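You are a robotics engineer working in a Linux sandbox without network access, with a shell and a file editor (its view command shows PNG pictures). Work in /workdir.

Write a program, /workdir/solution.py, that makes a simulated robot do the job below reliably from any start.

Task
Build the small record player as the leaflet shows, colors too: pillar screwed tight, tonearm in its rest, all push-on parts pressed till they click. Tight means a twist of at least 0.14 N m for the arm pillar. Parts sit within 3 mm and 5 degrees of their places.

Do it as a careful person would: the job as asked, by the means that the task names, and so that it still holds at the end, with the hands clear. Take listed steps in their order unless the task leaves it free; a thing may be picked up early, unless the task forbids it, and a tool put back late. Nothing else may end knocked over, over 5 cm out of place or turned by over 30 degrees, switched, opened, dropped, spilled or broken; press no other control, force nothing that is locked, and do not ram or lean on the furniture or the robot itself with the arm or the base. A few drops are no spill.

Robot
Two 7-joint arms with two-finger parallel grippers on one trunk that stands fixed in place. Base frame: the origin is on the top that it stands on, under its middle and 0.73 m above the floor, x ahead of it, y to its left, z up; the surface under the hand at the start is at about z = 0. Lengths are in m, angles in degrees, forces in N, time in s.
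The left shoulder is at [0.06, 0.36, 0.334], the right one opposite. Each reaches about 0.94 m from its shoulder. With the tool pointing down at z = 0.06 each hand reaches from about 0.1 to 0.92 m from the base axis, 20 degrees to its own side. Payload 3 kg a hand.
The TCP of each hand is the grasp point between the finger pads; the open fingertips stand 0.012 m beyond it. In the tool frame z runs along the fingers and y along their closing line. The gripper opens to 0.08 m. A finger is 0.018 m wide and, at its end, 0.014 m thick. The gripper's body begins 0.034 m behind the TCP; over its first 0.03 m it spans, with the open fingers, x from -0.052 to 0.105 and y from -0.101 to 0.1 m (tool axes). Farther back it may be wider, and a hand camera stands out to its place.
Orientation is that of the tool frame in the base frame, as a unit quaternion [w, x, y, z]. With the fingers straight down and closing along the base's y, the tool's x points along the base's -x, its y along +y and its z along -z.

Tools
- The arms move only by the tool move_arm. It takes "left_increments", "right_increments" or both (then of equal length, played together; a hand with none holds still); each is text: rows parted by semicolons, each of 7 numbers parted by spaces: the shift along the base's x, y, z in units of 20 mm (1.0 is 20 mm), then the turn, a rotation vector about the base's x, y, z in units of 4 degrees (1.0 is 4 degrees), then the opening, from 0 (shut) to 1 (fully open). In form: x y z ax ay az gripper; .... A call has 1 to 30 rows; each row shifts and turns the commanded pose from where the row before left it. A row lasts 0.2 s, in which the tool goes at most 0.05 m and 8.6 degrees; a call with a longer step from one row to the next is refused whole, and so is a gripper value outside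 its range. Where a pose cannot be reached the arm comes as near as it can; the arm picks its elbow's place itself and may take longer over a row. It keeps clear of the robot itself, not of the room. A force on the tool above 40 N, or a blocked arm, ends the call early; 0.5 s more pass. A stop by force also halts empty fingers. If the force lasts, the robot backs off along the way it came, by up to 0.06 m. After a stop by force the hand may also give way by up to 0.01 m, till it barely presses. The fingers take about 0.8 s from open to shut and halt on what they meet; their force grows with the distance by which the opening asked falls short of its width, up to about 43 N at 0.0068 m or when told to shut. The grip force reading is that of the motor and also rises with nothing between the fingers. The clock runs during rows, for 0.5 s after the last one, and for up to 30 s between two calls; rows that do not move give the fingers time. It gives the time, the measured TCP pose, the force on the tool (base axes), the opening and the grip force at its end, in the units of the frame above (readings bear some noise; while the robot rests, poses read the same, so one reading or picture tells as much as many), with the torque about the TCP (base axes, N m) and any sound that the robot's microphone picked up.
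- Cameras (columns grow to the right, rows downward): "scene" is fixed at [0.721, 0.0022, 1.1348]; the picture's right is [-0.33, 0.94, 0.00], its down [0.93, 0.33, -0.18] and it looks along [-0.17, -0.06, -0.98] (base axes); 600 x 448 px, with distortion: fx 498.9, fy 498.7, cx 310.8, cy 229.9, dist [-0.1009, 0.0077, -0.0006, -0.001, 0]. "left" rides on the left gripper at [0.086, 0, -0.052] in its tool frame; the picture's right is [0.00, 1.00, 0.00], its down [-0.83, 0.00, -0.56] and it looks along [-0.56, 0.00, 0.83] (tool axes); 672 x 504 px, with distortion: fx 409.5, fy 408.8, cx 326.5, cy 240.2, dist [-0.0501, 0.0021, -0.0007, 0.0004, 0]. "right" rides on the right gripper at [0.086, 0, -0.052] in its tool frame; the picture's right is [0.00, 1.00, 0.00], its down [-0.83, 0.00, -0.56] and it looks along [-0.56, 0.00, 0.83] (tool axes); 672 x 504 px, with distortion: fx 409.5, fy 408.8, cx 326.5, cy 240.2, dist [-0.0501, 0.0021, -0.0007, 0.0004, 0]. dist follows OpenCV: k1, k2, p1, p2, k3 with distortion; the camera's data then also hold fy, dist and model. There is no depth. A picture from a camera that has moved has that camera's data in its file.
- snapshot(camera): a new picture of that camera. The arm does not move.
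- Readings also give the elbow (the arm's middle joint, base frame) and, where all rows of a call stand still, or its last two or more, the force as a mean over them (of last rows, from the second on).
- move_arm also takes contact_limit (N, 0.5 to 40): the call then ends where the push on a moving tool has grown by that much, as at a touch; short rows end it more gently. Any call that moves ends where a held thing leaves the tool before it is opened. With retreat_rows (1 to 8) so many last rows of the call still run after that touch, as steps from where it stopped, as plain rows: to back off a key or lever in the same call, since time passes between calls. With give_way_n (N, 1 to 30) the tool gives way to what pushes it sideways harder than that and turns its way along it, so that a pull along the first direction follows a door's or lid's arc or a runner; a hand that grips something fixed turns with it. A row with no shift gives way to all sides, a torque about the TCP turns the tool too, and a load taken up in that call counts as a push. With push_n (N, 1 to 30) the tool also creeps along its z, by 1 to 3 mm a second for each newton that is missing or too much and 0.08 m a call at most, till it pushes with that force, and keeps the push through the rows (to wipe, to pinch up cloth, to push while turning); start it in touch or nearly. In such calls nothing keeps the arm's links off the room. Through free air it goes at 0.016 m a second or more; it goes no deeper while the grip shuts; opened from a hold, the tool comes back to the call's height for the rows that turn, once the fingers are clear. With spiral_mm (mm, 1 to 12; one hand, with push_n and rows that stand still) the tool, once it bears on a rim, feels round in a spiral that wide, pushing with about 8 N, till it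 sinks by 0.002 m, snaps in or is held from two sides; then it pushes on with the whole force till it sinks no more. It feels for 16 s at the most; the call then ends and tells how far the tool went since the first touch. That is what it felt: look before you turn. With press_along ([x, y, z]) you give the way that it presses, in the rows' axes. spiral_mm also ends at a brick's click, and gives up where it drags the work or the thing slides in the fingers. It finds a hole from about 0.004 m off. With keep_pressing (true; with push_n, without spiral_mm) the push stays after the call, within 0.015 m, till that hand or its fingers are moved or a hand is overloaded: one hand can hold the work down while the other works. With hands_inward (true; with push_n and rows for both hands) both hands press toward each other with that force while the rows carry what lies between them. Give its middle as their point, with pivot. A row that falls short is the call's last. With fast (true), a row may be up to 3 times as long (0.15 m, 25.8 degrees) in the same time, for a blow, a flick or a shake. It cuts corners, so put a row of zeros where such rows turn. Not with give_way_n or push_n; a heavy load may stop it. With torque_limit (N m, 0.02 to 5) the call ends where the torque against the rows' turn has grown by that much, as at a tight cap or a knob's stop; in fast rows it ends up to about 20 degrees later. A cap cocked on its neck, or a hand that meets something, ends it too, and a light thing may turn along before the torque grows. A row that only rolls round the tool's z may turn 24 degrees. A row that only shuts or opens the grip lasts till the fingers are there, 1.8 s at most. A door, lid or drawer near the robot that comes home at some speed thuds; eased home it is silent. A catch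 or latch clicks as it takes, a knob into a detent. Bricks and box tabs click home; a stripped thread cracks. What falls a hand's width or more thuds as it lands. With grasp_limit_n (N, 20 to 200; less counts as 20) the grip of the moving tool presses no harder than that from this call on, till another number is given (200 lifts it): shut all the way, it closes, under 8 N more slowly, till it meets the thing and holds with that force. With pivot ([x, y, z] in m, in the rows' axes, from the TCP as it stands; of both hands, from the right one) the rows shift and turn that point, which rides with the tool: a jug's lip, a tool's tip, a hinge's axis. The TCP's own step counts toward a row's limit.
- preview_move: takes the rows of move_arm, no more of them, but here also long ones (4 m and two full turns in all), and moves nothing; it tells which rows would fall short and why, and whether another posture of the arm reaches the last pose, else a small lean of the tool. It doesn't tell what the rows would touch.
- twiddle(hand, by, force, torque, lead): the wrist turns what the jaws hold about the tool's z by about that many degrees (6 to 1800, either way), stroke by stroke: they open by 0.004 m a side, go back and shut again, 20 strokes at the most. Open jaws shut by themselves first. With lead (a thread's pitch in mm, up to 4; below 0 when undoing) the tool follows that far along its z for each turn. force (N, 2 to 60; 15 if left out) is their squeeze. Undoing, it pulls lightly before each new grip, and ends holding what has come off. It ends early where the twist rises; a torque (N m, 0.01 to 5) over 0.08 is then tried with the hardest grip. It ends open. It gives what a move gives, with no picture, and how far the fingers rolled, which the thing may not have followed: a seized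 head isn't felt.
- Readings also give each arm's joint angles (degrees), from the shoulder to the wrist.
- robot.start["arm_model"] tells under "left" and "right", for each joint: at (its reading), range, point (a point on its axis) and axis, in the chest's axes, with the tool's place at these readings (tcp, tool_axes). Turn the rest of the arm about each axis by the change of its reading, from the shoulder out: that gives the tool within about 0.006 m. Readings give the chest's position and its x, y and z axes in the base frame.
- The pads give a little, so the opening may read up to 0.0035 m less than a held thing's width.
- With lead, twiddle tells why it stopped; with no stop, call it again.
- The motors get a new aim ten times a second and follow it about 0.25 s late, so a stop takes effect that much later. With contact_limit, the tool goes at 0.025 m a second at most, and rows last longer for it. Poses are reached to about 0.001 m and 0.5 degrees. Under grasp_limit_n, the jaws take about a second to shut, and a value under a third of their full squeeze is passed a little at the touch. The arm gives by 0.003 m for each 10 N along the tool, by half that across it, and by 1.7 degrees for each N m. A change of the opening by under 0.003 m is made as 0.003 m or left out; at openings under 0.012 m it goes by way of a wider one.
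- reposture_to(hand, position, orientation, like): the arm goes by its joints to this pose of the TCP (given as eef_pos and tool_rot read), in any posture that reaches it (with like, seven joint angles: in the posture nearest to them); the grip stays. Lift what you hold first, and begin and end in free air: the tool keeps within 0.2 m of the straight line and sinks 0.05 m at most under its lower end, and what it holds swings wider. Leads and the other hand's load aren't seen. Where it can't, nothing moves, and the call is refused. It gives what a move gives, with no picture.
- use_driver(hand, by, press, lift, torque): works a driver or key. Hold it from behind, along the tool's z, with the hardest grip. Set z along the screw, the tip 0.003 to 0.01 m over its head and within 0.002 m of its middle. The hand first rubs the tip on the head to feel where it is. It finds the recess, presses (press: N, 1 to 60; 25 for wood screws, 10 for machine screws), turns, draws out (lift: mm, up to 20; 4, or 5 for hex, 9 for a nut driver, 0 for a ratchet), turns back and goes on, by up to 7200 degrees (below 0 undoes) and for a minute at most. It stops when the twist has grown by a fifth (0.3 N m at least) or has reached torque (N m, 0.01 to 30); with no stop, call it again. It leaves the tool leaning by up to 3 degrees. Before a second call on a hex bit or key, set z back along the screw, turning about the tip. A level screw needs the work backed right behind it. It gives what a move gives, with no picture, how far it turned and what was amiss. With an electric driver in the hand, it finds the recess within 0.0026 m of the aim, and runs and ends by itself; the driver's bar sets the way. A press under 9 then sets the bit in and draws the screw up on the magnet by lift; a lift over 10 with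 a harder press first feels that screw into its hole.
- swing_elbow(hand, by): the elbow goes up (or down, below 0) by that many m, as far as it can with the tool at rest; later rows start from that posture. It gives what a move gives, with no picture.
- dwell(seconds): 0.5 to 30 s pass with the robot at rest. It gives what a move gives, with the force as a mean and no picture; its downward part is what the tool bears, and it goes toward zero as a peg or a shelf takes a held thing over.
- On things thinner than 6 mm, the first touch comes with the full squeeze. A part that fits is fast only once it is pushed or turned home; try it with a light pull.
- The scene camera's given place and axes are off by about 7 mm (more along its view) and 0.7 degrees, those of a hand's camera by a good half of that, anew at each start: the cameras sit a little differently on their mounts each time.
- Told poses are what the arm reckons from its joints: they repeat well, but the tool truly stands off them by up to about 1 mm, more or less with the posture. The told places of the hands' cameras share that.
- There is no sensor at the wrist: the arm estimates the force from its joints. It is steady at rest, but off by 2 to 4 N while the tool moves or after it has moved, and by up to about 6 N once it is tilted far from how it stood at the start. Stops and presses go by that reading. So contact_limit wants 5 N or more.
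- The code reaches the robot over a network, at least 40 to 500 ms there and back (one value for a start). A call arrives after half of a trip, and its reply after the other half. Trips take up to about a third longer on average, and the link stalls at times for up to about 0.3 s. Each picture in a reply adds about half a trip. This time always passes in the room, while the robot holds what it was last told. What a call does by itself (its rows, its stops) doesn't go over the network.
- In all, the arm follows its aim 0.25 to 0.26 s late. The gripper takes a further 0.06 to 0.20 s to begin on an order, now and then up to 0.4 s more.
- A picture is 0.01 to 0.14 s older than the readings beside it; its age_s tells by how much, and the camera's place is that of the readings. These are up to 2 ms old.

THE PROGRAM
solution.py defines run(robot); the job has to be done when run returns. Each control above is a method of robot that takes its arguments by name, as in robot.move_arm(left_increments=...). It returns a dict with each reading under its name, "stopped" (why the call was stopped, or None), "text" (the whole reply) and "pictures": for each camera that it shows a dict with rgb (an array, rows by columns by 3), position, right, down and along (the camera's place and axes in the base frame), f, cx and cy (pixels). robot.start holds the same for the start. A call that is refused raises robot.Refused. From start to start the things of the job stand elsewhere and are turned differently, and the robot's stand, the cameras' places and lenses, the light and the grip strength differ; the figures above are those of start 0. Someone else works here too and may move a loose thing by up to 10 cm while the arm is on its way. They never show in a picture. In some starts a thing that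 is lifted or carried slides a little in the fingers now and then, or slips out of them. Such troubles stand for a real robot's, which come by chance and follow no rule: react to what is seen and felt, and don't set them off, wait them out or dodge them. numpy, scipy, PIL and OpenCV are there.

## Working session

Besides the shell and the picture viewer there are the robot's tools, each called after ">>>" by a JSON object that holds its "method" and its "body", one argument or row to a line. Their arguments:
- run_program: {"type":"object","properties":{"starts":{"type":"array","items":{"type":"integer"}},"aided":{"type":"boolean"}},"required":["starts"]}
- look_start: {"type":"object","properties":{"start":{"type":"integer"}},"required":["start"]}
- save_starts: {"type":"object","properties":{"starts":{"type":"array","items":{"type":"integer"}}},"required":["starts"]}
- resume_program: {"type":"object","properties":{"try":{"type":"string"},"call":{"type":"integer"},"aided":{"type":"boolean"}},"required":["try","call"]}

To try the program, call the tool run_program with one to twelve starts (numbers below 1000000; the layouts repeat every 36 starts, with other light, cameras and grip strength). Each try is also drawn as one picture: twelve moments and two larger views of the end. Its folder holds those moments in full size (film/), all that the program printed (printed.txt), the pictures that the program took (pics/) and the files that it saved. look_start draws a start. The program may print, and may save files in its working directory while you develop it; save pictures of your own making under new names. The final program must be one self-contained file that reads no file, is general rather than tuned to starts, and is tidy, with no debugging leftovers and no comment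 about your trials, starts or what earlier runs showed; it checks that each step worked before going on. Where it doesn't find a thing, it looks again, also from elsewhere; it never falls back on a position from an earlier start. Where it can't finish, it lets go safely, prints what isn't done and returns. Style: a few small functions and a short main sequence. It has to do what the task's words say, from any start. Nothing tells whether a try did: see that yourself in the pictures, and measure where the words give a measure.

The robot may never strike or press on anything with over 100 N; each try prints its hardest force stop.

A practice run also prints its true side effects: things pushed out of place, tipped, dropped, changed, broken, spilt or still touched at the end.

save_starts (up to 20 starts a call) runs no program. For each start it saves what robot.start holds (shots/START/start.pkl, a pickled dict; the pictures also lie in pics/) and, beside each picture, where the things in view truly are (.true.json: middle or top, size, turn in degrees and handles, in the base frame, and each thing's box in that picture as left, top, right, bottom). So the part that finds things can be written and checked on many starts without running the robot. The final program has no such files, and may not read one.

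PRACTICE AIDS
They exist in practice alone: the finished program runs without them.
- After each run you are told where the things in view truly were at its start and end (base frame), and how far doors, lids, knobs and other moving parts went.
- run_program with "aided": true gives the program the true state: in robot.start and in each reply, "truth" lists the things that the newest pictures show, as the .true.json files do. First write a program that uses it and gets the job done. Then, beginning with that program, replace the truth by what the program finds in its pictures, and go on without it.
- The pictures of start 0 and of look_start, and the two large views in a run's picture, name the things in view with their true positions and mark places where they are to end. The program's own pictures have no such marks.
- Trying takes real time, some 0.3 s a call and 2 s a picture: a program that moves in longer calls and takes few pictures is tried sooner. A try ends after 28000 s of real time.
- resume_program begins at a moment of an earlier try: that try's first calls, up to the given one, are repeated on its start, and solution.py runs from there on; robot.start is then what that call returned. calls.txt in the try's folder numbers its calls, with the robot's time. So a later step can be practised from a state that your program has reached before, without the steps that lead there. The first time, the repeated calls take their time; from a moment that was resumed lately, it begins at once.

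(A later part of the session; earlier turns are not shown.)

```bash
cd /workdir; ls runs | grep 014; du -sh runs/014*; for s in 76 81 82; do echo "--- $s"; grep -a -E "^====|PRINT|END|NONE|REFUSED|Error" runs/014_start$s/log.txt | cut -c1-110 | uniq -c | awk '{$1=$1};1' | tr '\n' '|' | sed 's/1 ==== //g; s/PRINT Trying again: //g'; echo; done
```

```text
014_start72
014_start73
014_start74
014_start75
014_start76
014_start77
014_start78
014_start79
014_start80
014_start81
014_start82
014_start83
20M	runs/014_start72
18M	runs/014_start73
17M	runs/014_start74
19M	runs/014_start75
202M	runs/014_start76
20M	runs/014_start77
18M	runs/014_start78
19M	runs/014_start79
17M	runs/014_start80
265M	runs/014_start81
203M	runs/014_start82
18M	runs/014_start83
--- 76
bearing bush #38 wall 737|motor pulley #71 wall 844|idler wheel #149 wall 1118|idler cap #186 wall 1218|1 plan_for NONE (4s)|1 there is no way to take the idler cap|1 plan_for NONE (4s)|1 there is no way to take the idler cap|1 plan_for NONE (4s)|1 there is no way to take the idler cap|1 plan_for NONE (4s)|1 there is no way to take the idler cap|1 plan_for NONE (4s)|1 there is no way to take the idler cap|1 plan_for NONE (4s)|1 there is no way to take the idler cap|1 plan_for NONE (4s)|1 there is no way to take the idler cap|1 plan_for NONE (4s)|1 there is no way to take the idler cap|1 PRINT Not done: idler cap|platter #284 wall 1456|record weight #316 wall 1550|arm rest #351 wall 1696|1 there is no free way for the left arm|arm pillar #437 wall 2023|1 REFUSED reposture_to {'hand': 'left', 'position': [np.float64(0.5969857841914912), np.float64(0.13384128672|tonearm #497 wall 2469|counterweight #530 wall 2577|pivot cap #582 wall 2841|speaker #617 wall 2977|orange knob #654 wall 3082|white knob #690 wall 3237|grille #728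 wall 3372|1 END wall 3503 cpu 286 calls 771|
--- 81
bearing bush #38 wall 745|motor pulley #71 wall 865|idler wheel #157 wall 1175|idler cap #194 wall 1274|platter #232 wall 1407|1 the platter slid in the fingers|record weight #296 wall 1684|arm rest #330 wall 1843|1 the arm rest is not where it was|arm pillar #399 wall 2076|tonearm #460 wall 2526|counterweight #492 wall 2627|pivot cap #544 wall 2906|speaker #579 wall 3030|orange knob #616 wall 3129|white knob #650 wall 3265|grille #689 wall 3396|4 the grille is not where it was|1 PRINT Not done: grille|1 END wall 3848 cpu 325 calls 842|
--- 82
bearing bush #38 wall 743|motor pulley #72 wall 904|1 the right arm did not get where it was sent: stopped (right hand): the held thing left the|1 the motor pulley is not where it was|6 the fingers did not get the motor pulley|1 PRINT Not done: motor pulley|idler wheel #230 wall 1379|idler cap #267 wall 1480|platter #304 wall 1590|record weight #338 wall 1713|arm rest #372 wall 1892|1 plan_for NONE (4s)|1 there is no way to take the arm rest|1 plan_for NONE (4s)|1 there is no way to take the arm rest|1 plan_for NONE (4s)|1 there is no way to take the arm rest|1 plan_for NONE (4s)|1 there is no way to take the arm rest|1 plan_for NONE (4s)|1 there is no way to take the arm rest|1 plan_for NONE (4s)|1 there is no way to take the arm rest|1 plan_for NONE (4s)|1 there is no way to take the arm rest|1 plan_for NONE (3s)|1 there is no way to take the arm rest|1 PRINT Not done: arm rest|arm pillar #455 wall 2175|1 the arm pillar slid in the fingers|1 PRINT Not done: tonearm|1 PRINT Not done: counterweight|1 PRINT Not done: pivot cap|speaker #543 wall 2855|orange knob #580 wall 2973|white knob #616 wall 3151|grille #651 wall 3295|1 END wall 3467 cpu 340 calls 689|
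```

```bash
cd /workdir; ls runs/014_start72 | tr '\n' ' '; for s in 72 73 74 75 77 78 79 80 83; do echo "-- $s $(ls runs/014_start$s/v*.pkl 2>/dev/null| wc -l)"; tail -2 runs/014_start$s/log.txt | cut -c1-200; tail -1 runs/014_start$s/calls.txt; done 2>&1; cat runs/014_start72/printed.txt; head -8 runs/014_start76/log.txt; ls -la --time-style=full-iso runs/014_start72 runs/014_start76| awk '{print $7,$9}' | sed -n '4,40p' | tr '\n' ' '; free -m
```

```text
log.txt pics printed.txt solution.py v0002.pkl v0004.pkl v0007.pkl v0009.pkl v0011.pkl v0013.pkl v0015.pkl v0017.pkl v0019.pkl v0021.pkl v0024.pkl v0026.pkl v0028.pkl v0030.pkl v0032.pkl v0034.pkl v0036.pkl v0038.pkl -- 72 18
tour [24, 26, 28, 30] (0s)
tour [32, 34, 36, 38] (0s)
tail: cannot open 'runs/014_start72/calls.txt' for reading: No such file or directory
-- 73 18
tour [24, 26, 28, 30] (0s)
tour [32, 34, 36, 38] (0s)
tail: cannot open 'runs/014_start73/calls.txt' for reading: No such file or directory
-- 74 18
tour [24, 26, 28, 30] (0s)
tour [32, 34, 36, 38] (0s)
tail: cannot open 'runs/014_start74/calls.txt' for reading: No such file or directory
-- 75 18
tour [24, 26, 28, 30] (0s)
tour [32, 34, 36, 38] (0s)
tail: cannot open 'runs/014_start75/calls.txt' for reading: No such file or directory
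-- 77 18
tour [24, 26, 28, 30] (0s)
tour [32, 34, 36, 38] (0s)
tail: cannot open 'runs/014_start77/calls.txt' for reading: No such file or directory
-- 78 18
tour [24, 26, 28, 30] (0s)
tour [32, 34, 36, 38] (0s)
tail: cannot open 'runs/014_start78/calls.txt' for reading: No such file or directory
-- 79 18
tour [24, 26, 28, 30] (0s)
tour [32, 34, 36, 38] (0s)
tail: cannot open 'runs/014_start79/calls.txt' for reading: No such file or directory
-- 80 18
tour [24, 26, 28, 30] (0s)
tour [32, 34, 36, 38] (0s)
tail: cannot open 'runs/014_start80/calls.txt' for reading: No such file or directory
-- 83 18
tour [24, 26, 28, 30] (0s)
tour [32, 34, 36, 38] (0s)
tail: cannot open 'runs/014_start83/calls.txt' for reading: No such file or directory
tour [7, 9, 11, 13] (0s)
tour [15, 17, 19, 21] (0s)
tour [24, 26, 28, 30] (0s)
tour [32, 34, 36, 38] (0s)
survey #38 plinth [516.8  -0.5  44.7] t0 y-0 missing [] weak [] (95s)
==== bearing bush #38 wall 737
tour [41, 43, 45, 47] (0s)
locate fit 1.44 [ 642.4 -159.     8.6] t0 y2 TRUE d[-0.4  0.   0.4] t0 y8.0 (2s)
21:35:45.637442306 .. 21:36:29.437444400 .link 21:36:29.531179170 log.txt 21:36:29.432168163 pics 21:35:07.114153530 printed.txt 21:35:06.823318896 solution.py 21:35:11.016765915 v0002.pkl 21:35:13.605768913 v0004.pkl 21:35:23.277715055 v0007.pkl 21:35:27.054043542 v0009.pkl 21:35:31.000913484 v0011.pkl 21:35:34.589154930 v0013.pkl 21:35:38.342503603 v0015.pkl 21:35:42.539061767 v0017.pkl 21:35:46.526483118 v0019.pkl 21:35:50.329442530 v0021.pkl 21:35:59.124222901 v0024.pkl 21:36:03.961255388 v0026.pkl 21:36:07.369255127 v0028.pkl 21:36:10.901000549 v0030.pkl 21:36:17.845932378 v0032.pkl 21:36:21.789444034 v0034.pkl 21:36:25.831455477 v0036.pkl 21:36:29.531179170 v0038.pkl       22:34:57.297612097 . 21:35:45.637442306 .. 00:00:00.000000000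 calls.txt 22:34:57.113612088 film 00:00:00.000000000 film.png 22:34:07.037609695 log.txt 22:34:01.893609449 pics 22:34:07.037609695 printed.txt 21:48:01.429642918 s0038_survey.pkl 21:48:27.197731565 s0047_plan.pkl                total        used        free      shared  buff/cache   available
Mem:            3984         369        3182          13         658        3615
Swap:              0           0           0
```

```bash
cd /workdir; W=200 ./lg 014_start76 "rest|tonearm|counter|platter" | grep -v "^refit" | head -75
```

```text
==== platter #284 wall 1456
locate fit 1.55 [452.4 -275.7 8.5] t0 y-2 TRUE d[-0.4 -0.3 0.3] t0 y90.0
plan_for right FINAL lean 0>0 room 22,12 worth 7.0 grasp [0. 0. 39.9] goal [516.5 -71.7 48.7] t0 y-0
 #297 r move {'cl': 9} p[452.4 -276. 48.7] w53.6 F[0.5 0.2 -0.7] Tz0.29 
 #298 r move p[452.1 -276.2 48.6] w37.8 F[-1.4 -0.4 2.3] Tz0.25 
seen_in_hand v299 change [-0.6 0.1 -0.2][-0.1 -0.4 0.3] fit 1.35 TRUE d[-0.4 -0.2 0.4] t0 y90.0
seen_in_hand v303 change [-0.2 -0. -0.1][0. -0. 0.8] fit 1.41 TRUE d[-0.7 -0. 0.3] t0 y92.0
slide 0.92
insert to [516.6 -71.6 88.8]
 #305 r move {'cl': 7} p[516.8 -71.9 89.2] w37.8 F[-0.7 -1.5 -3.3] Tz0.20 
inserted: off [0.2 -0.3 0.4] clicks 0
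seat_error fit 1.48 [0.2 0.2 -0.6][0. -0. 0.2] TRUE d[-0.7 -0.3 0.1] t0 y92.0
==== arm rest #351 wall 1696
locate fit 1.08 [328.7 337.9 16.2] t90 y103 TRUE d[-0.9 0.3 0.8] t90 y104.0
plan_for left step lean 48>42 room 2,2 worth 6.8 grasp [-7.9 1.1 29.2] goal [398.1 319.5 10.3] t0 y20
 #365 l move {'cl': 9} p[357.2 344.8 23.9] w25.1 F[1.8 -0.6 -1.2] Tz-0.21 
 #366 l move p[357. 345.1 23.9] w15.1 F[-0.1 1.5 -0.2] Tz-0.10 
seen_in_hand v367 change [0. -0.6 1.3][-0. -1.3 -2.] fit 1.15 TRUE d[-1.3 0.5 0.7] t90 y105.0
 #372 l move {'cl': 7} p[356.7 345. 26.4] w15.1 F[1.3 1.2 -1.7] Tz-0.09 row 11: CONTACT
PRINT Trying again: there is no free way for the left arm
 #374 l move {'cl': 7} p[357.2 345.2 23.9] w15.1 F[1.8 0.2 0.1] Tz-0.19 row 3: CONTACT
locate fit 1.08 [328.9 337. 16.4] t90 y104 TRUE d[-0.9 0.6 0.5] t90 y105.0
plan_for left step lean 48>42 room 2,2 worth 6.8 grasp [-7.9 1.2 29.2] goal [398.1 319.5 10.3] t0 y-60
 #390 l move {'cl': 9} p[357. 344.5 24.7] w25.0 F[0. -0.6 -1.6] Tz-0.19 
 #391 l move p[356.9 344.6 24.7] w15.1 F[0. -0.1 -1.5] Tz-0.21 
seen_in_hand v392 change [-0.5 -0.7 1.6][-0.1 -2. -2.4] fit 1.16 TRUE d[-1.6 -0. 0.4] t90 y107.0
seen_in_hand v396 change [1.2 0.1 -0.8][0. 2.3 0.3] fit 1.22 TRUE d[-0.9 1.4 0.4] t1 y31.0
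slide 0.28
 #398 l move {'cl': 7} p[394.6 326.4 51.7] w15.1 F[0.2 -1.1 -0.3] Tz0.05 row 7: CONTACT
 #399 l move {'push_n': 10, 'spiral_mm': 4} p[393.8 326.9 40.7] w15.0 F[-0.5 -0.1 1.9] Tz0.12 went: [-0.0009, 0.0002, -0.0106] / row 10: it sank and bears again, or is held from two sides
locate fit 1.01 [397.4 318.9 10.4] t0 y-59 TRUE d[-1.3 0. 0.6] t0 y31.0
plan_for left FINAL lean 0>0 room 22,12 worth 3.8 grasp [0. 0. 59.4] goal [537.3 55.9 32.6] t0 y-180
 #416 l move {'cl': 9} p[397.4 319.1 69.8] w33.5 F[1. 0.4 -1.1] Tz-0.10 
 #417 l move p[397.4 319.1 69.8] w18.1 F[1.1 0.4 -1.] Tz-0.10 
seen_in_hand v418 change [0.7 -0.2 -0.7][0.3 -0.3 -1.4] fit 0.89 TRUE d[-1.3 1.5 0.6] t1 y31.0
seen_in_hand v422 change [-0.3 -0.1 0.4][0.2 0.3 0.4] fit 0.91 TRUE d[-1.2 1.3 0.] t1 y-90.0
slide 0.09
insert to [537.2 54.9 92.1]
 #424 l move {'cl': 7} p[536.8 55. 92.9] w18.1 F[-0.4 0.2 1.6] Tz-0.02 row 11: CONTACT
 #425 l move {'cl': 16} p[537. 54.7 92.9] w18.1 F[-1.4 0.7 2.] Tz-0.08 row 11: CONTACT
 #426 l move {'cl': 26} p[536.4 55.3 91.2] w18.1 F[-1.8 1.7 0.8] Tz-0.06 heard: snap / row 14: CONTACT
inserted: off [-0.8 0.4 -0.9] clicks 1
seat_error fit 0.94 [-0.1 -0. 0.5][0. 0. -0.5] TRUE d[-0.5 1.2 0.4] t0 y-90.0
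==== tonearm #497 wall 2469
locate fit 1.33 [406.4 248.2 8.2] t0 y1 TRUE d[-0.4 -0. 1.4] t0 y91.0
plan_for left FINAL lean 0>0 room 6,8 worth 6.5 grasp [0. 0. 13.9] goal [462.3 55.1 74.5] t0 y-0
 #511 l move {'cl': 9} p[406.6 248. 21.8] w33.1 F[-0.8 0. 0.2] Tz-0.10 
 #512 l move p[406.5 248.1 21.8] w19.2 F[-0.6 0.1 0.1] Tz-0.09 
seen_in_hand v513 change [-1. -0.1 0.1][0. 0.1 -0.2] fit 1.17 TRUE d[-1.1 0.5 1.5] t0 y91.0
seen_in_hand v517 change [0. 0.1 0.][0. 0. 0.1] fit 1.10 TRUE d[-1.6 0.7 1.3] t0 y90.0
slide 0.09
insert to [462.4 55. 88.2]
 #519 l move {'cl': 7} p[462.4 55. 87.6] w19.2 F[-4.8 0.9 2.] Tz-0.14 
inserted: off [0. 0. -0.6] clicks 0
seat_error fit 1.20 [-0.6 -0.4 -0.1][-2.2 0.3 -0.3] TRUE d[-0.3 -0.1 1.] t0 y90.0
==== counterweight #530 wall 2577
locate fit 1.30 [562.7 434.6 -0.2] t0 y2 TRUE d[-0.7 0.4 0.7] t0 y-119.0
plan_for left FINAL lean 0>0 room 12,8 worth 5.0 grasp [0. 0. 13.9] goal [430.3 55.2 79.5] t0 y-45
 #543 l move {'cl': 9} p[563.1 433.8 13.5] w33.9 F[0.7 0.1 1.2] Tz-0.09 
 #544 l move p[563.1 433.9 13.5] w17.5 F[0.7 0.2 1.1] Tz-0.09 
seen_in_hand v545 change [-0.8 0. 0.4][-0. 1.1 0.1] fit 1.11 TRUE d[-0.9 1. 0.8] t1 y-118.0
seen_in_hand v549 change [-0.9 0. 0.6][-0. -1.6 -0.2] fit 1.20 TRUE d[-1. 0.5 0.9] t0 y-165.0
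slide 0.16
insert to [429. 54.9 93.2]
 #551 l move {'cl': 7} p[429.3 54.8 94.] w17.5 F[-2. 0.3 3.7] Tz-0.13 
 #552 l move {'cl': 16} p[429.3 54.4 94.] w17.5 F[-1.1 0.5 3.2] Tz-0.20 row 10: CONTACT
 #553 l move {'cl': 26} p[429.2 54.1 93.6] w17.5 F[-1.2 0.3 2.3] Tz-0.22 row 14: CONTACT
 #554 l move {'cl': 35} p[429.3 54.2 93.1] w17.5 F[-1.3 -0.1 1.1] Tz-0.20 row 18: CONTACT
inserted: off [0.3 -0.7 -0.1] clicks 0
seat_error fit 1.19 [0.6 -0.8 1.5][-1.2 0.3 0.] TRUE d[-0.2 -0.2 2.] t0 y-164.0
 #569 l move {'cl': 7} p[430.6 54.4 106.8] w6.7 F[-0.7 -0.8 0.8] Tz-0.03 
 #570 l move {'cl': 16} p[431.1 54.2 106.3] w6.8 F[-0.4 0.2 2.4] Tz-0.08 row 10: CONTACT
 #571 l move {'cl': 26} p[431.3 54.5 105.9] w6.8 F[-0.8 0.3 2.5] Tz-0.11 row 12: CONTACT
 #572 l move {'cl': 35} p[432.6 54.4 106.3] w6.9 F[-1.2 1.3 2.] Tz-0.11 row 15: CONTACT
seat_error fit 1.19 [0.4 -0.5 1.5][-0.2 0. -0.3] TRUE d[-0.3 -0. 2.] t0 y-158.0
```

```bash
cd /workdir; W=190 ./lg 014_start81 "platter|grille" | grep -v "^refit" | head -40;  W=190 ./lg 014_start82 "pulley" | head -24; W=190 ./lg 014_start82 "pillar" | grep -E "seen|slid|plan"; grep -h "^slide" runs/014_start{76,81,82}/log.txt | cut -d' ' -f2 | tr '\n' ' '
```

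```text
==== platter #232 wall 1407
locate fit 1.59 [439.3 -296.8 9.1] t0 y-11 TRUE d[-0.3 -0.2 -0.2] t0 y90.0
plan_for right FINAL lean 0>0 room 22,12 worth 7.0 grasp [0. 0. 39.9] goal [516.2 -71.9 49.] t0 y-15
 #247 r move {'cl': 9} p[439.2 -297.2 48.8] w53.6 F[0.9 2.9 -0.9] Tz-0.21 
seen_in_hand v249 change [-0.9 0. -1.8][-0.1 -0.7 -2.9] fit 1.25 TRUE d[-2.3 0.1 3.1] t0 y90.0
seen_in_hand v253 change [-0. -0. -0.1][-0. -0.1 3.8] fit 1.31 TRUE d[-2.8 0.3 0.7] t0 y86.0
slide 4.19
 #258 r move {'cl': 7} p[439.7 -296.8 48.8] w37.2 F[1.6 2.6 -3.2] Tz-0.10 
PRINT Trying again: the platter slid in the fingers
 #260 r move {'cl': 7} p[439.6 -296.9 48.7] w37.2 F[-0.7 2.4 -5.] Tz-0.13 row 3: CONTACT
locate fit 1.57 [439.2 -296.4 9.1] t0 y-11 TRUE d[-0.2 -0.6 -0.3] t0 y91.0
plan_for right FINAL lean 0>0 room 22,12 worth 7.0 grasp [0. 0. 39.9] goal [516.2 -71.9 49.] t0 y-180
 #276 r move {'cl': 9} p[438.9 -296.6 49.5] w54.0 F[0.4 2.2 0.3] Tz-0.04 
seen_in_hand v278 change [0.4 0. -2.6][-0. -0.4 -0.2] fit 1.34 TRUE d[1.7 -1.4 2.7] t0 y91.0
seen_in_hand v282 change [1.3 -0.1 -1.2][0.2 0.4 -0.6] fit 1.46 TRUE d[-2.1 0.2 0.9] t0 y-78.0
slide 1.12
insert to [516.6 -70.4 88.6]
 #284 r move {'cl': 7} p[516.4 -72. 108.5] w37.6 F[3.2 -0.5 -5.7] Tz-0.07 row 4: CONTACT
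 #285 r move {'push_n': 10, 'spiral_mm': 4} p[516.2 -72.3 87.5] w37.6 F[0.9 1.2 -3.5] Tz-0.19 went: [-0.0003, -0.0007, 0.0] / row 10: it sank and bears again, or is held from two sides
inserted: off [-0.4 -1.9 -1.1] clicks 0
seat_error fit 1.48 [-0. -0. -0.3][0. -0.1 -0.7] TRUE d[-0.2 -0.3 -0.2] t0 y-78.0
==== grille #689 wall 3396
PRINT Trying again: the grille is not where it was
survey #727 plinth [258.3 -542.5 44.6] t0 y30 missing [] weak [] (18s)
PRINT Trying again: the grille is not where it was
survey #765 plinth [260.9 -546. 44.6] t0 y29 missing [] weak [] (18s)
PRINT Trying again: the grille is not where it was
survey #803 plinth [258.9 -542.3 44.5] t0 y29 missing [] weak [] (19s)
PRINT Trying again: the grille is not where it was
survey #841 plinth [261.8 -547. 44.5] t0 y29 missing [] weak [] (19s)
PRINT Not done: grille
END wall 3848 cpu 325 calls 842
==== motor pulley #72 wall 904
locate fit 1.32 [674.1 -58.1 15.5] t90 y-62 TRUE d[-1.2 -0.1 0.5] t90 y-168.0
plan_for right step lean 18>72 room 2,6 worth 6.5 grasp [-8.9 0. 13.9] goal [597.8 -84.3 44.6] t0 y150
 #87 r move {'cl': 9} p[677.3 -72. 24.2] w23.0 F[-1.6 -0.9 0.5] Tz0.02 
 #88 r move p[677.4 -72. 24.3] w12.9 F[-1.4 -0.8 0.5] Tz0.02 
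seen_in_hand v89 change [-2.6 -0. 0.6][0. -0.2 0.4] fit 1.21 TRUE d[-0.3 -0. 0.9] t90 y-168.0
seen_in_hand v93 change [-1.4 0. 0.9][0. -0.1 -0.2] fit 1.30 TRUE d[-0.1 -0.8 2.4] t1 y-16.0
slide 0.10
 #95 r move {'cl': 7} p[605.9 -88.8 59.8] w12.9 F[-0.8 -1.6 3.4] Tz-0.04 
locate fit 1.25 [599.2 -83.5 44.2] t0 y7 TRUE d[-0.2 -0.5 0.8] t0 y-16.0
plan_for right FINAL lean 0>0 room 22,8 worth 7.5 grasp [0. 0. 13.9] goal [462.8 -49.9 44.5] t0 y-15
 #112 r move {'cl': 9} p[599.2 -83.2 58.] w29.1 F[0.8 -0.3 1.5] Tz0.19 
 #113 r move p[599.2 -83.2 58.] w13.3 F[0.8 -0.1 1.5] Tz0.19 
seen_in_hand v114 change [-3.1 0. 1.1][-0. -0.9 -0.9] fit 1.13 TRUE d[-0.2 -0.5 1.] t0 y-16.0
 #116 r repo p[474.3 -50.1 97.] w0.0 F[-1.7 -1.1 0.9] Tz0.11 stopped: the held thing left the tool
PRINT Trying again: the right arm did not get where it was sent: stopped: the held thing left the tool
PRINT Trying again: the motor pulley is not where it was
locate fit 0.80 [671.2 -232.6 29.4] t37 y-130 TRUE d[-188.9 191. 15.5] t90 y68.0
plan_for right FINAL lean 37>0 room 12,8 worth 0.0 grasp [-3.4 0.9 18.4] goal [462.8 -49.9 44.5] t0 y90
 #141 r move {'cl': 9} p[664.7 -238.1 45.5] w28.7 F[-2. -3.9 -1.7] Tz0.09 
PRINT Trying again: the fingers did not get the motor pulley
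locate fit 0.83 [663.1 -239.4 26.2] t0 y-3 TRUE d[-185.1 194.4 16.8] t90 y68.0
plan_for right FINAL lean 0>0 room 22,2 worth 7.5 grasp [0. 0. 13.9] goal [462.8 -49.9 44.5] t0 y-120 (11s)
 #159 r move {'cl': 9} p[662.8 -239.4 40.] w28.6 F[0.1 -1.4 1.] Tz0.13 
plan_for left step lean 24>66 room 6,12 worth 8.1 grasp [-4.7 -0. 26.2] goal [590.2 183.5 44.8] t0 y180
seen_in_hand v470 change [1.6 -0.5 -0.5][0. 0.8 1.] fit 1.07 TRUE d[-0.7 0.4 -0.] t90 y-9.0
seen_in_hand v474 change [0.9 -0.2 -1.5][0. -1.2 0.5] fit 1.17 TRUE d[-0.9 -0.3 -1.5] t1 y11.0
slide 0.51
plan_for left FINAL lean 0>0 room 22,22 worth 7.5 grasp [0. 0. 25.9] goal [460.7 103.6 44.5] t0 y-75
seen_in_hand v494 change [0.1 -0. 0.9][-0. -0.2 -0.9] fit 0.95 TRUE d[-1.3 0. -0.1] t0 y11.0
seen_in_hand v498 change [-0.2 -0.3 3.7][0.6 -0.6 -0.4] fit 1.06 TRUE d[-0.8 0.8 -2.9] t0 y-73.0
slide 2.90
PRINT Trying again: the arm pillar slid in the fingers
plan_for left FINAL lean 0>0 room 22,22 worth 7.5 grasp [0. 0. 25.9] goal [460.7 103.6 44.5] t0 y-15
seen_in_hand v523 change [-0.5 -0. 1.2][0.1 -0.6 0.3] fit 1.13 TRUE d[-0.8 0.9 -0.2] t0 y12.0
seen_in_hand v527 change [-0.1 -0. -0.][0. -0.2 -0.2] fit 1.03 TRUE d[-0.2 0.8 0.3] t0 y-9.0
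slide 0.07
0.13 0.94 0.10 0.05 0.92 0.25 0.28 0.09 0.45 0.67 0.09 0.16 0.14 0.10 0.10 0.19 0.55 0.21 0.06 0.17 0.10 0.19 0.25 4.19 1.12 0.18 0.15 0.21 0.49 0.41 0.21 0.10 0.48 0.13 0.15 0.20 0.08 0.10 0.13 0.57 0.32 0.22 0.51 2.90 0.07 0.13 0.14 0.32 0.46 
```

```bash
cd /workdir && ls && wc -l src/* solution.py && cat mk && cat lg
```

```text
cal1.py
dev.py
ed.py
exp1.py
exp2.py
exphead.py
explib.py
lg
m1.py
meas.py
mk
pics
rp.py
runs
shots
solution.py
src
start0
sv.py
t1.py
t2.py
t_cal.py
t_clut.py
t_col.py
t_cream.py
t_find.py
t_find2.py
t_ik.py
t_ik2.py
t_leaf.py
t_p2.py
t_peak.py
t_plan.py
t_prof.py
t_rest.py
t_show.py
tmp
tools.py
   120 src/a_geometry.py
    73 src/b_kit.py
   173 src/c_vision.py
    46 src/d_terrain.py
   161 src/e_arm.py
   200 src/f_search.py
   103 src/g_bench.py
   130 src/h_plan.py
   219 src/i_skills.py
    88 src/z_debug.py
  1313 solution.py
  2626 total
#!/bin/bash
cd /workdir
if [ "$1" = final ]; then cat src/[a-y]_*.py > solution.py; else cat src/[a-z]_*.py $1 > solution.py; fi
python -m pyflakes solution.py 2>/dev/null | head; python -c "import ast;ast.parse(open('solution.py').read())" && wc -l solution.py
#!/bin/bash
# lg RUN_start [section regex]: condensed log
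f=$(ls -d /workdir/runs/$1* | head -1)/log.txt
awk -v pat="$2" '/^====/{on=($0~pat)} (pat==""||on)' $f | grep -v -E "^tour" | sed -E 's/; the commanded pose.*//; s/ \((left|right) hand\)//; s/the force on the tool changed by as much as was asked/CONTACT/; s/the (left|right) tool went since the first touch/went/; s/, .press_along.: \[0, 0, -1\]//; s/contact_limit/cl/; s/ +/ /g; s/\[ /[/g; s/ \]/]/g; s/ \([0-9]s\)//; s/stopped in row/row/' | cut -c1-${W:-260}
```

```bash
cd /workdir && cat src/a_geometry* src/b_kit*
```

```text
"""Builds the small record player of the leaflet.  Lengths are in mm, angles in degrees, poses are 4 x 4 frames."""
import collections
import itertools
import re

import cv2
import numpy as np
from numpy.linalg import inv, norm
from scipy.spatial import ConvexHull
from scipy.spatial.transform import Rotation

RANDOM = np.random.default_rng(0)
UP = np.array([0.0, 0.0, 1.0])


# ---------------------------------------------------------------- frames and shapes

def frame(place=(0, 0, 0), turn=(0, 0, 0)):
    result = np.eye(4)
    result[:3, :3] = cv2.Rodrigues(np.radians(np.array(turn, float)))[0]
    result[:3, 3] = place
    return result


def shift(x=0, y=0, z=0):
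    return frame((x, y, z))


def spin(x=0, y=0, z=0):
    return frame(turn=(x, y, z))


def turn_of(pose):
    return Rotation.from_matrix(pose[:3, :3]).as_rotvec(degrees=True)


def tilt_of(pose):
    return np.degrees(np.arccos(np.clip(pose[2, 2], -1, 1)))


def apply(pose, points):
    return np.asarray(points, float) @ pose[:3, :3].T + pose[:3, 3]


def unit(vectors):
    return vectors / (norm(vectors, axis=-1, keepdims=True) + 1e-12)


def nudged(pose, step, about):
    """The pose shifted by step[:3] and turned by step[3:] about a point, in base axes."""
    return frame(about + step[:3], step[3:]) @ shift(*-about) @ pose


def lathe(colour, *rings, at=np.eye(4)):
    """A convex round solid from (radius, height) pairs."""
    sides = 4 * int(np.clip(max(r for r, _ in rings) * 0.7, 5, 24))
    angles = np.arange(sides) * 2 * np.pi / sides
    return colour, apply(at, [(r * np.cos(a), r * np.sin(a), z) for r, z in rings for a in angles])


def rod(colour, radius, low, high, at=np.eye(4)):
    return lathe(colour, (radius, low), (radius, high), at=at)


def spot(colour, radius, height, at=np.eye(4)):
    """A disc drawn on a face: the mouth of a hole, or an inlay."""
    return rod(colour, radius, height - 0.05, height + 0.05, at)


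def box(colour, xs, ys, zs, at=np.eye(4)):
    return colour, apply(at, list(itertools.product(xs, ys, zs)))


def thinned(points, cell):
    """Indices of about one point in each cube of that size."""
    return np.unique(np.floor(points / cell) * cell, axis=0, return_index=True)[1]


class Shape:
    """A union of coloured convex solids, with samples of its edges and of its skin.

    A solid without a colour ("") is judged by its edges alone, and one with None only hides what is behind it."""

    def __init__(self, *solids, spacing=2.5):
        self.solids, self.planes, edges, skin, colours = solids, [], [], np.zeros((0, 2, 3)), np.array([], str)
        for colour, corners in solids:
            hull = ConvexHull(corners)
            normals, triangles = hull.equations[:, :3], corners[hull.simplices]
            self.planes.append(np.unique(hull.equations.round(5), axis=0))
            for face, k in np.argwhere(hull.neighbors > np.arange(len(normals))[:, None]):
                one, two = normals[face], normals[hull.neighbors[face, k]]
                a, b = np.delete(triangles[face], k, axis=0)
                if colour is not None and one @ two < 0.99999 and norm(b - a) > 0.3:
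                    count = max(1, round(norm(b - a) / spacing))
                    edges += [(a + (b - a) * (i + 0.5) / count, (b - a) / count, one, two) for i in range(count)]
            areas = norm(np.cross(*(triangles[:, 1:] - triangles[:, :1]).transpose(1, 0, 2)), axis=1)
            faces = RANDOM.choice(len(areas), int(hull.area / spacing ** 2) + 1, p=areas / areas.sum())
            spots = np.einsum("nk,nkd->nd", RANDOM.dirichlet((1, 1, 1), len(faces)), triangles[faces])
            bare = (skin[:, 0] @ self.planes[-1][:, :3].T + self.planes[-1][:, 3]).max(1) > 0.3
            skin = np.vstack([skin[bare], np.stack([spots, normals[faces]], 1)])
            colours = np.r_[colours[bare], [colour or ""] * len(faces)]
        order = RANDOM.permutation(len(skin))
        self.edges, self.skin, self.colours = np.array(edges), skin[order], colours[order]
        self.points = np.vstack([self.edges[:, 0], self.skin[:, 0]])
        self.corners = self.edges[thinned(self.edges[:, 0], spacing * 1.5), 0]
        self.middle = (self.points.min(0) + self.points.max(0)) / 2
        self.reach = norm(self.points - self.middle, axis=1).max()
        self.balls = [(corners.mean(0), norm(corners - corners.mean(0), axis=1).max()) for _, corners in solids]

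    def entry(self, starts, rays):
        """How far along its ray each start enters the shape, in lengths of that ray; infinite where it misses."""
        first, ways = np.full(len(starts), np.inf), unit(rays)
        for planes, (centre, radius) in zip(self.planes, self.balls):
            near = ((centre - starts) ** 2).sum(1) - ((centre - starts) * ways).sum(1) ** 2 < radius ** 2
            if near.any():
                rate = rays[near] @ planes[:, :3].T + 1e-9
                crossing = -(starts[near] @ planes[:, :3].T + planes[:, 3] + 0.1) / rate
                enter, leave = np.where(rate < 0, crossing, 0).max(1), np.where(rate > 0, crossing, np.inf).min(1)
                first[near] = np.minimum(first[near], np.where(enter < leave, enter, np.inf))
        return first


# ---------------------------------------------------------------- the kit and the gripper

def pin(radius, low, high, at=np.eye(4)):
    return lathe("steel", (radius, low), (radius, high - 1), (radius - 0.8, high), at=at)


def tine(side):
    return "black", np.array([(x, side * y, z) for x in (-4.8, 4.8) for y, z in ((4.6, 46), (9.5, 46), (9.5, 56), (7.6, 56), (4.6, 52))])


class Part:
    """A part of the kit.  Its frame has z along its axis, up when built in, and its origin at its foot.

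    The first solid is the one to search for; the waist (width, from, to) is where the fingers take it."""

    def __init__(self, name, seat, waists, *solids, bores=(0, 0), lies=(0, 90, 180), pressed=False):
        self.name, self.seat, self.bores, self.lies, self.pressed = name, seat, bores, lies, pressed
        self.waists = np.reshape(waists, (-1, 3))
        self.top = max(float(corners[:, 2].max()) for _, corners in solids if norm(corners[:, :2].mean(0)) < 1)
        mouths = [spot("", radius, height) for radius, height in zip(bores, (0, self.top)) if radius]
        self.shape = Shape(*solids, *mouths, spacing=np.clip(max(np.ptp(c, axis=0).max() for _, c in solids) / 16, 1.5, 4))
        self.round = all(norm(corners[:, :2].mean(0)) < 1 for _, corners in solids)
        self.pose, self.built = None, False

    @property
    def centre(self):
        return apply(self.pose, self.shape.balls[0][0])


SPINDLE, MOTOR, IDLER, STUD = shift(0, -72), shift(-54, -100.6), shift(-61.55, -72.1), shift(-55, 56)
SOCKET, WELL, SPEED, VOLUME = shift(20, 56), shift(-40, 125), shift(55, 97), shift(55, 143)
PLINTH = Shape(box("teal", (-100, 100), (-170, 170), (-12, 0)), box(None, (-99, 99), (-169, 169), (-36, -12)),
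               spot("", 5.25, 0, SOCKET), spot("", 18.5, 0, WELL), pin(3.9, 0, 62, SPINDLE), pin(2.45, 0, 14, MOTOR),
               pin(2.95, 0, 16, IDLER), pin(3.95, 0, 12, STUD), pin(2.95, 0, 13, SPEED), pin(2.95, 0, 13, VOLUME), spacing=3)
BOARD = Shape(box("board", (-170, 199), (-400, 400), (-45, -36)), spacing=10)
JIG = Shape(box("wood", (-20, 20), (-20, 20), (-14, 0)), spot("", 5.7, 0))
LEAFLET = Shape(box("white", (-4, 0), (-212, 212), (0, 303), spin(y=-30)), spacing=10)

KIT = [
    Part("bearing bush", SPINDLE, (22, 0, 22), rod("white", 11, 0, 22), bores=(4.1, 4.1), lies=(0, 90)),
    Part("motor pulley", MOTOR, (14, 0, 18), rod("brass", 7, 0, 18), bores=(3, 0), pressed=True),
    Part("idler wheel", IDLER, (42, 1, 8.5), rod("red", 21.1, 1, 8.3), rod("steel", 15.8, 0, 9), bores=(3.1, 3.1), lies=(0,)),
    Part("idler cap", IDLER @ shift(z=9), (16, 0, 10), rod("yellow", 8, 0, 10), bores=(3.3, 0), pressed=True),
    Part("platter", SPINDLE @ shift(z=4), (38.5, 23, 43), rod("black", 85, 21, 22.5), rod("", 87.6, 0, 21.5),
         lathe("", (18.6, 22), (18.6, 42.5), (17.2, 44.2)), spot("steel", 17, 44.2), bores=(0, 4.1), lies=(0,)),
    Part("record weight", SPINDLE @ shift(z=48), (46, 0, 18), rod("brass", 23, 0, 18), bores=(4.1, 4.1), lies=(0, 90)),
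    Part("arm rest", SOCKET @ shift(z=-12), ((19, 38, 56), (16, 14, 45)), rod("black", 7.9, 12, 46), lathe("black", (4, 0), (4.9, 1), (4.9, 12)),
         tine(1), tine(-1), lies=(0, 90), pressed=True),
    Part("arm pillar", STUD, (26, 0, 30), rod("black", 12.9, 0, 30), pin(2.45, 30, 55.3), bores=(4.6, 0), lies=(0, 90)),
    Part("tonearm", STUD @ shift(z=30), (20, 0, 16), box("red", (102, 128), (-7.5, 7.5), (0, 13)), rod("steel", 10, 0, 16),
         rod("steel", 3.9, 9, 102, shift(z=8) @ spin(y=90)), box("steel", (-42, -7), (-7, 7), (0, 5)), pin(2.9, 5, 21, shift(-32)),
         bores=(2.7, 2.7), lies=(0,)),
    Part("counterweight", STUD @ shift(-32, 0, 35), (18.5, 0, 13), rod("steel", 9.2, 0, 13), bores=(3, 3), lies=(0, 90), pressed=True),
    Part("pivot cap", STUD @ shift(z=46), (16, 0, 13), rod("blue", 7.9, 0, 13), bores=(3, 0), pressed=True),
    Part("speaker", WELL @ shift(z=-14), (50, 14, 26), rod("", 25, 14, 25.5), rod("", 17.8, 0, 14), spot("black", 22.9, 25.5),
         lies=(0, 62, 180)),
    Part("orange knob", VOLUME, (24, 0, 20), rod("orange", 11.7, 0, 20), bores=(3.3, 0), pressed=True),
    Part("white knob", SPEED, (24, 0, 20), rod("white", 11.7, 0, 20), bores=(3.3, 0), pressed=True),
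    Part("grille", WELL, (58, 0, 18), rod("cream", 29, 0, 18), spot("", 22.85, 18), spot("", 3.15, 18), spot("", 25.5, 0), pressed=True),
]

MOUNT = frame((86.4, 0, -52)) @ spin(y=-34.2) @ spin(z=90)
FINGER = Shape(box("", (-9.4, 9.4), (0, 14), (-6, 9.5)), box("", (-7, 7), (0, 14), (9.5, 12)),
               ("", np.array([(x, y, z) for x in (-10, 10) for y, z in ((8, -6), (14, -6), (18, -34), (27, -34))], float)), spacing=3)
HAND = Shape(("", np.array([(x * wide, y, z) for x in (-1, 1) for y in (-102, 102) for wide, z in ((21, -34), (28, -100))], float)),
             box("", (-53, -20), (-19, 19), (-90, -47)), box("", (20, 85), (-14, 14), (-90, -60)),
             box("", (-15, 15), (-15, 15), (-32, -2), MOUNT), rod("", 48, -170, -103), box("", (-25, 25), (0, 95), (-150, -108)))


def fingers(tool, opening):
    return [(FINGER, tool @ spin(z=side) @ shift(y=opening / 2)) for side in (0, 180)]
```

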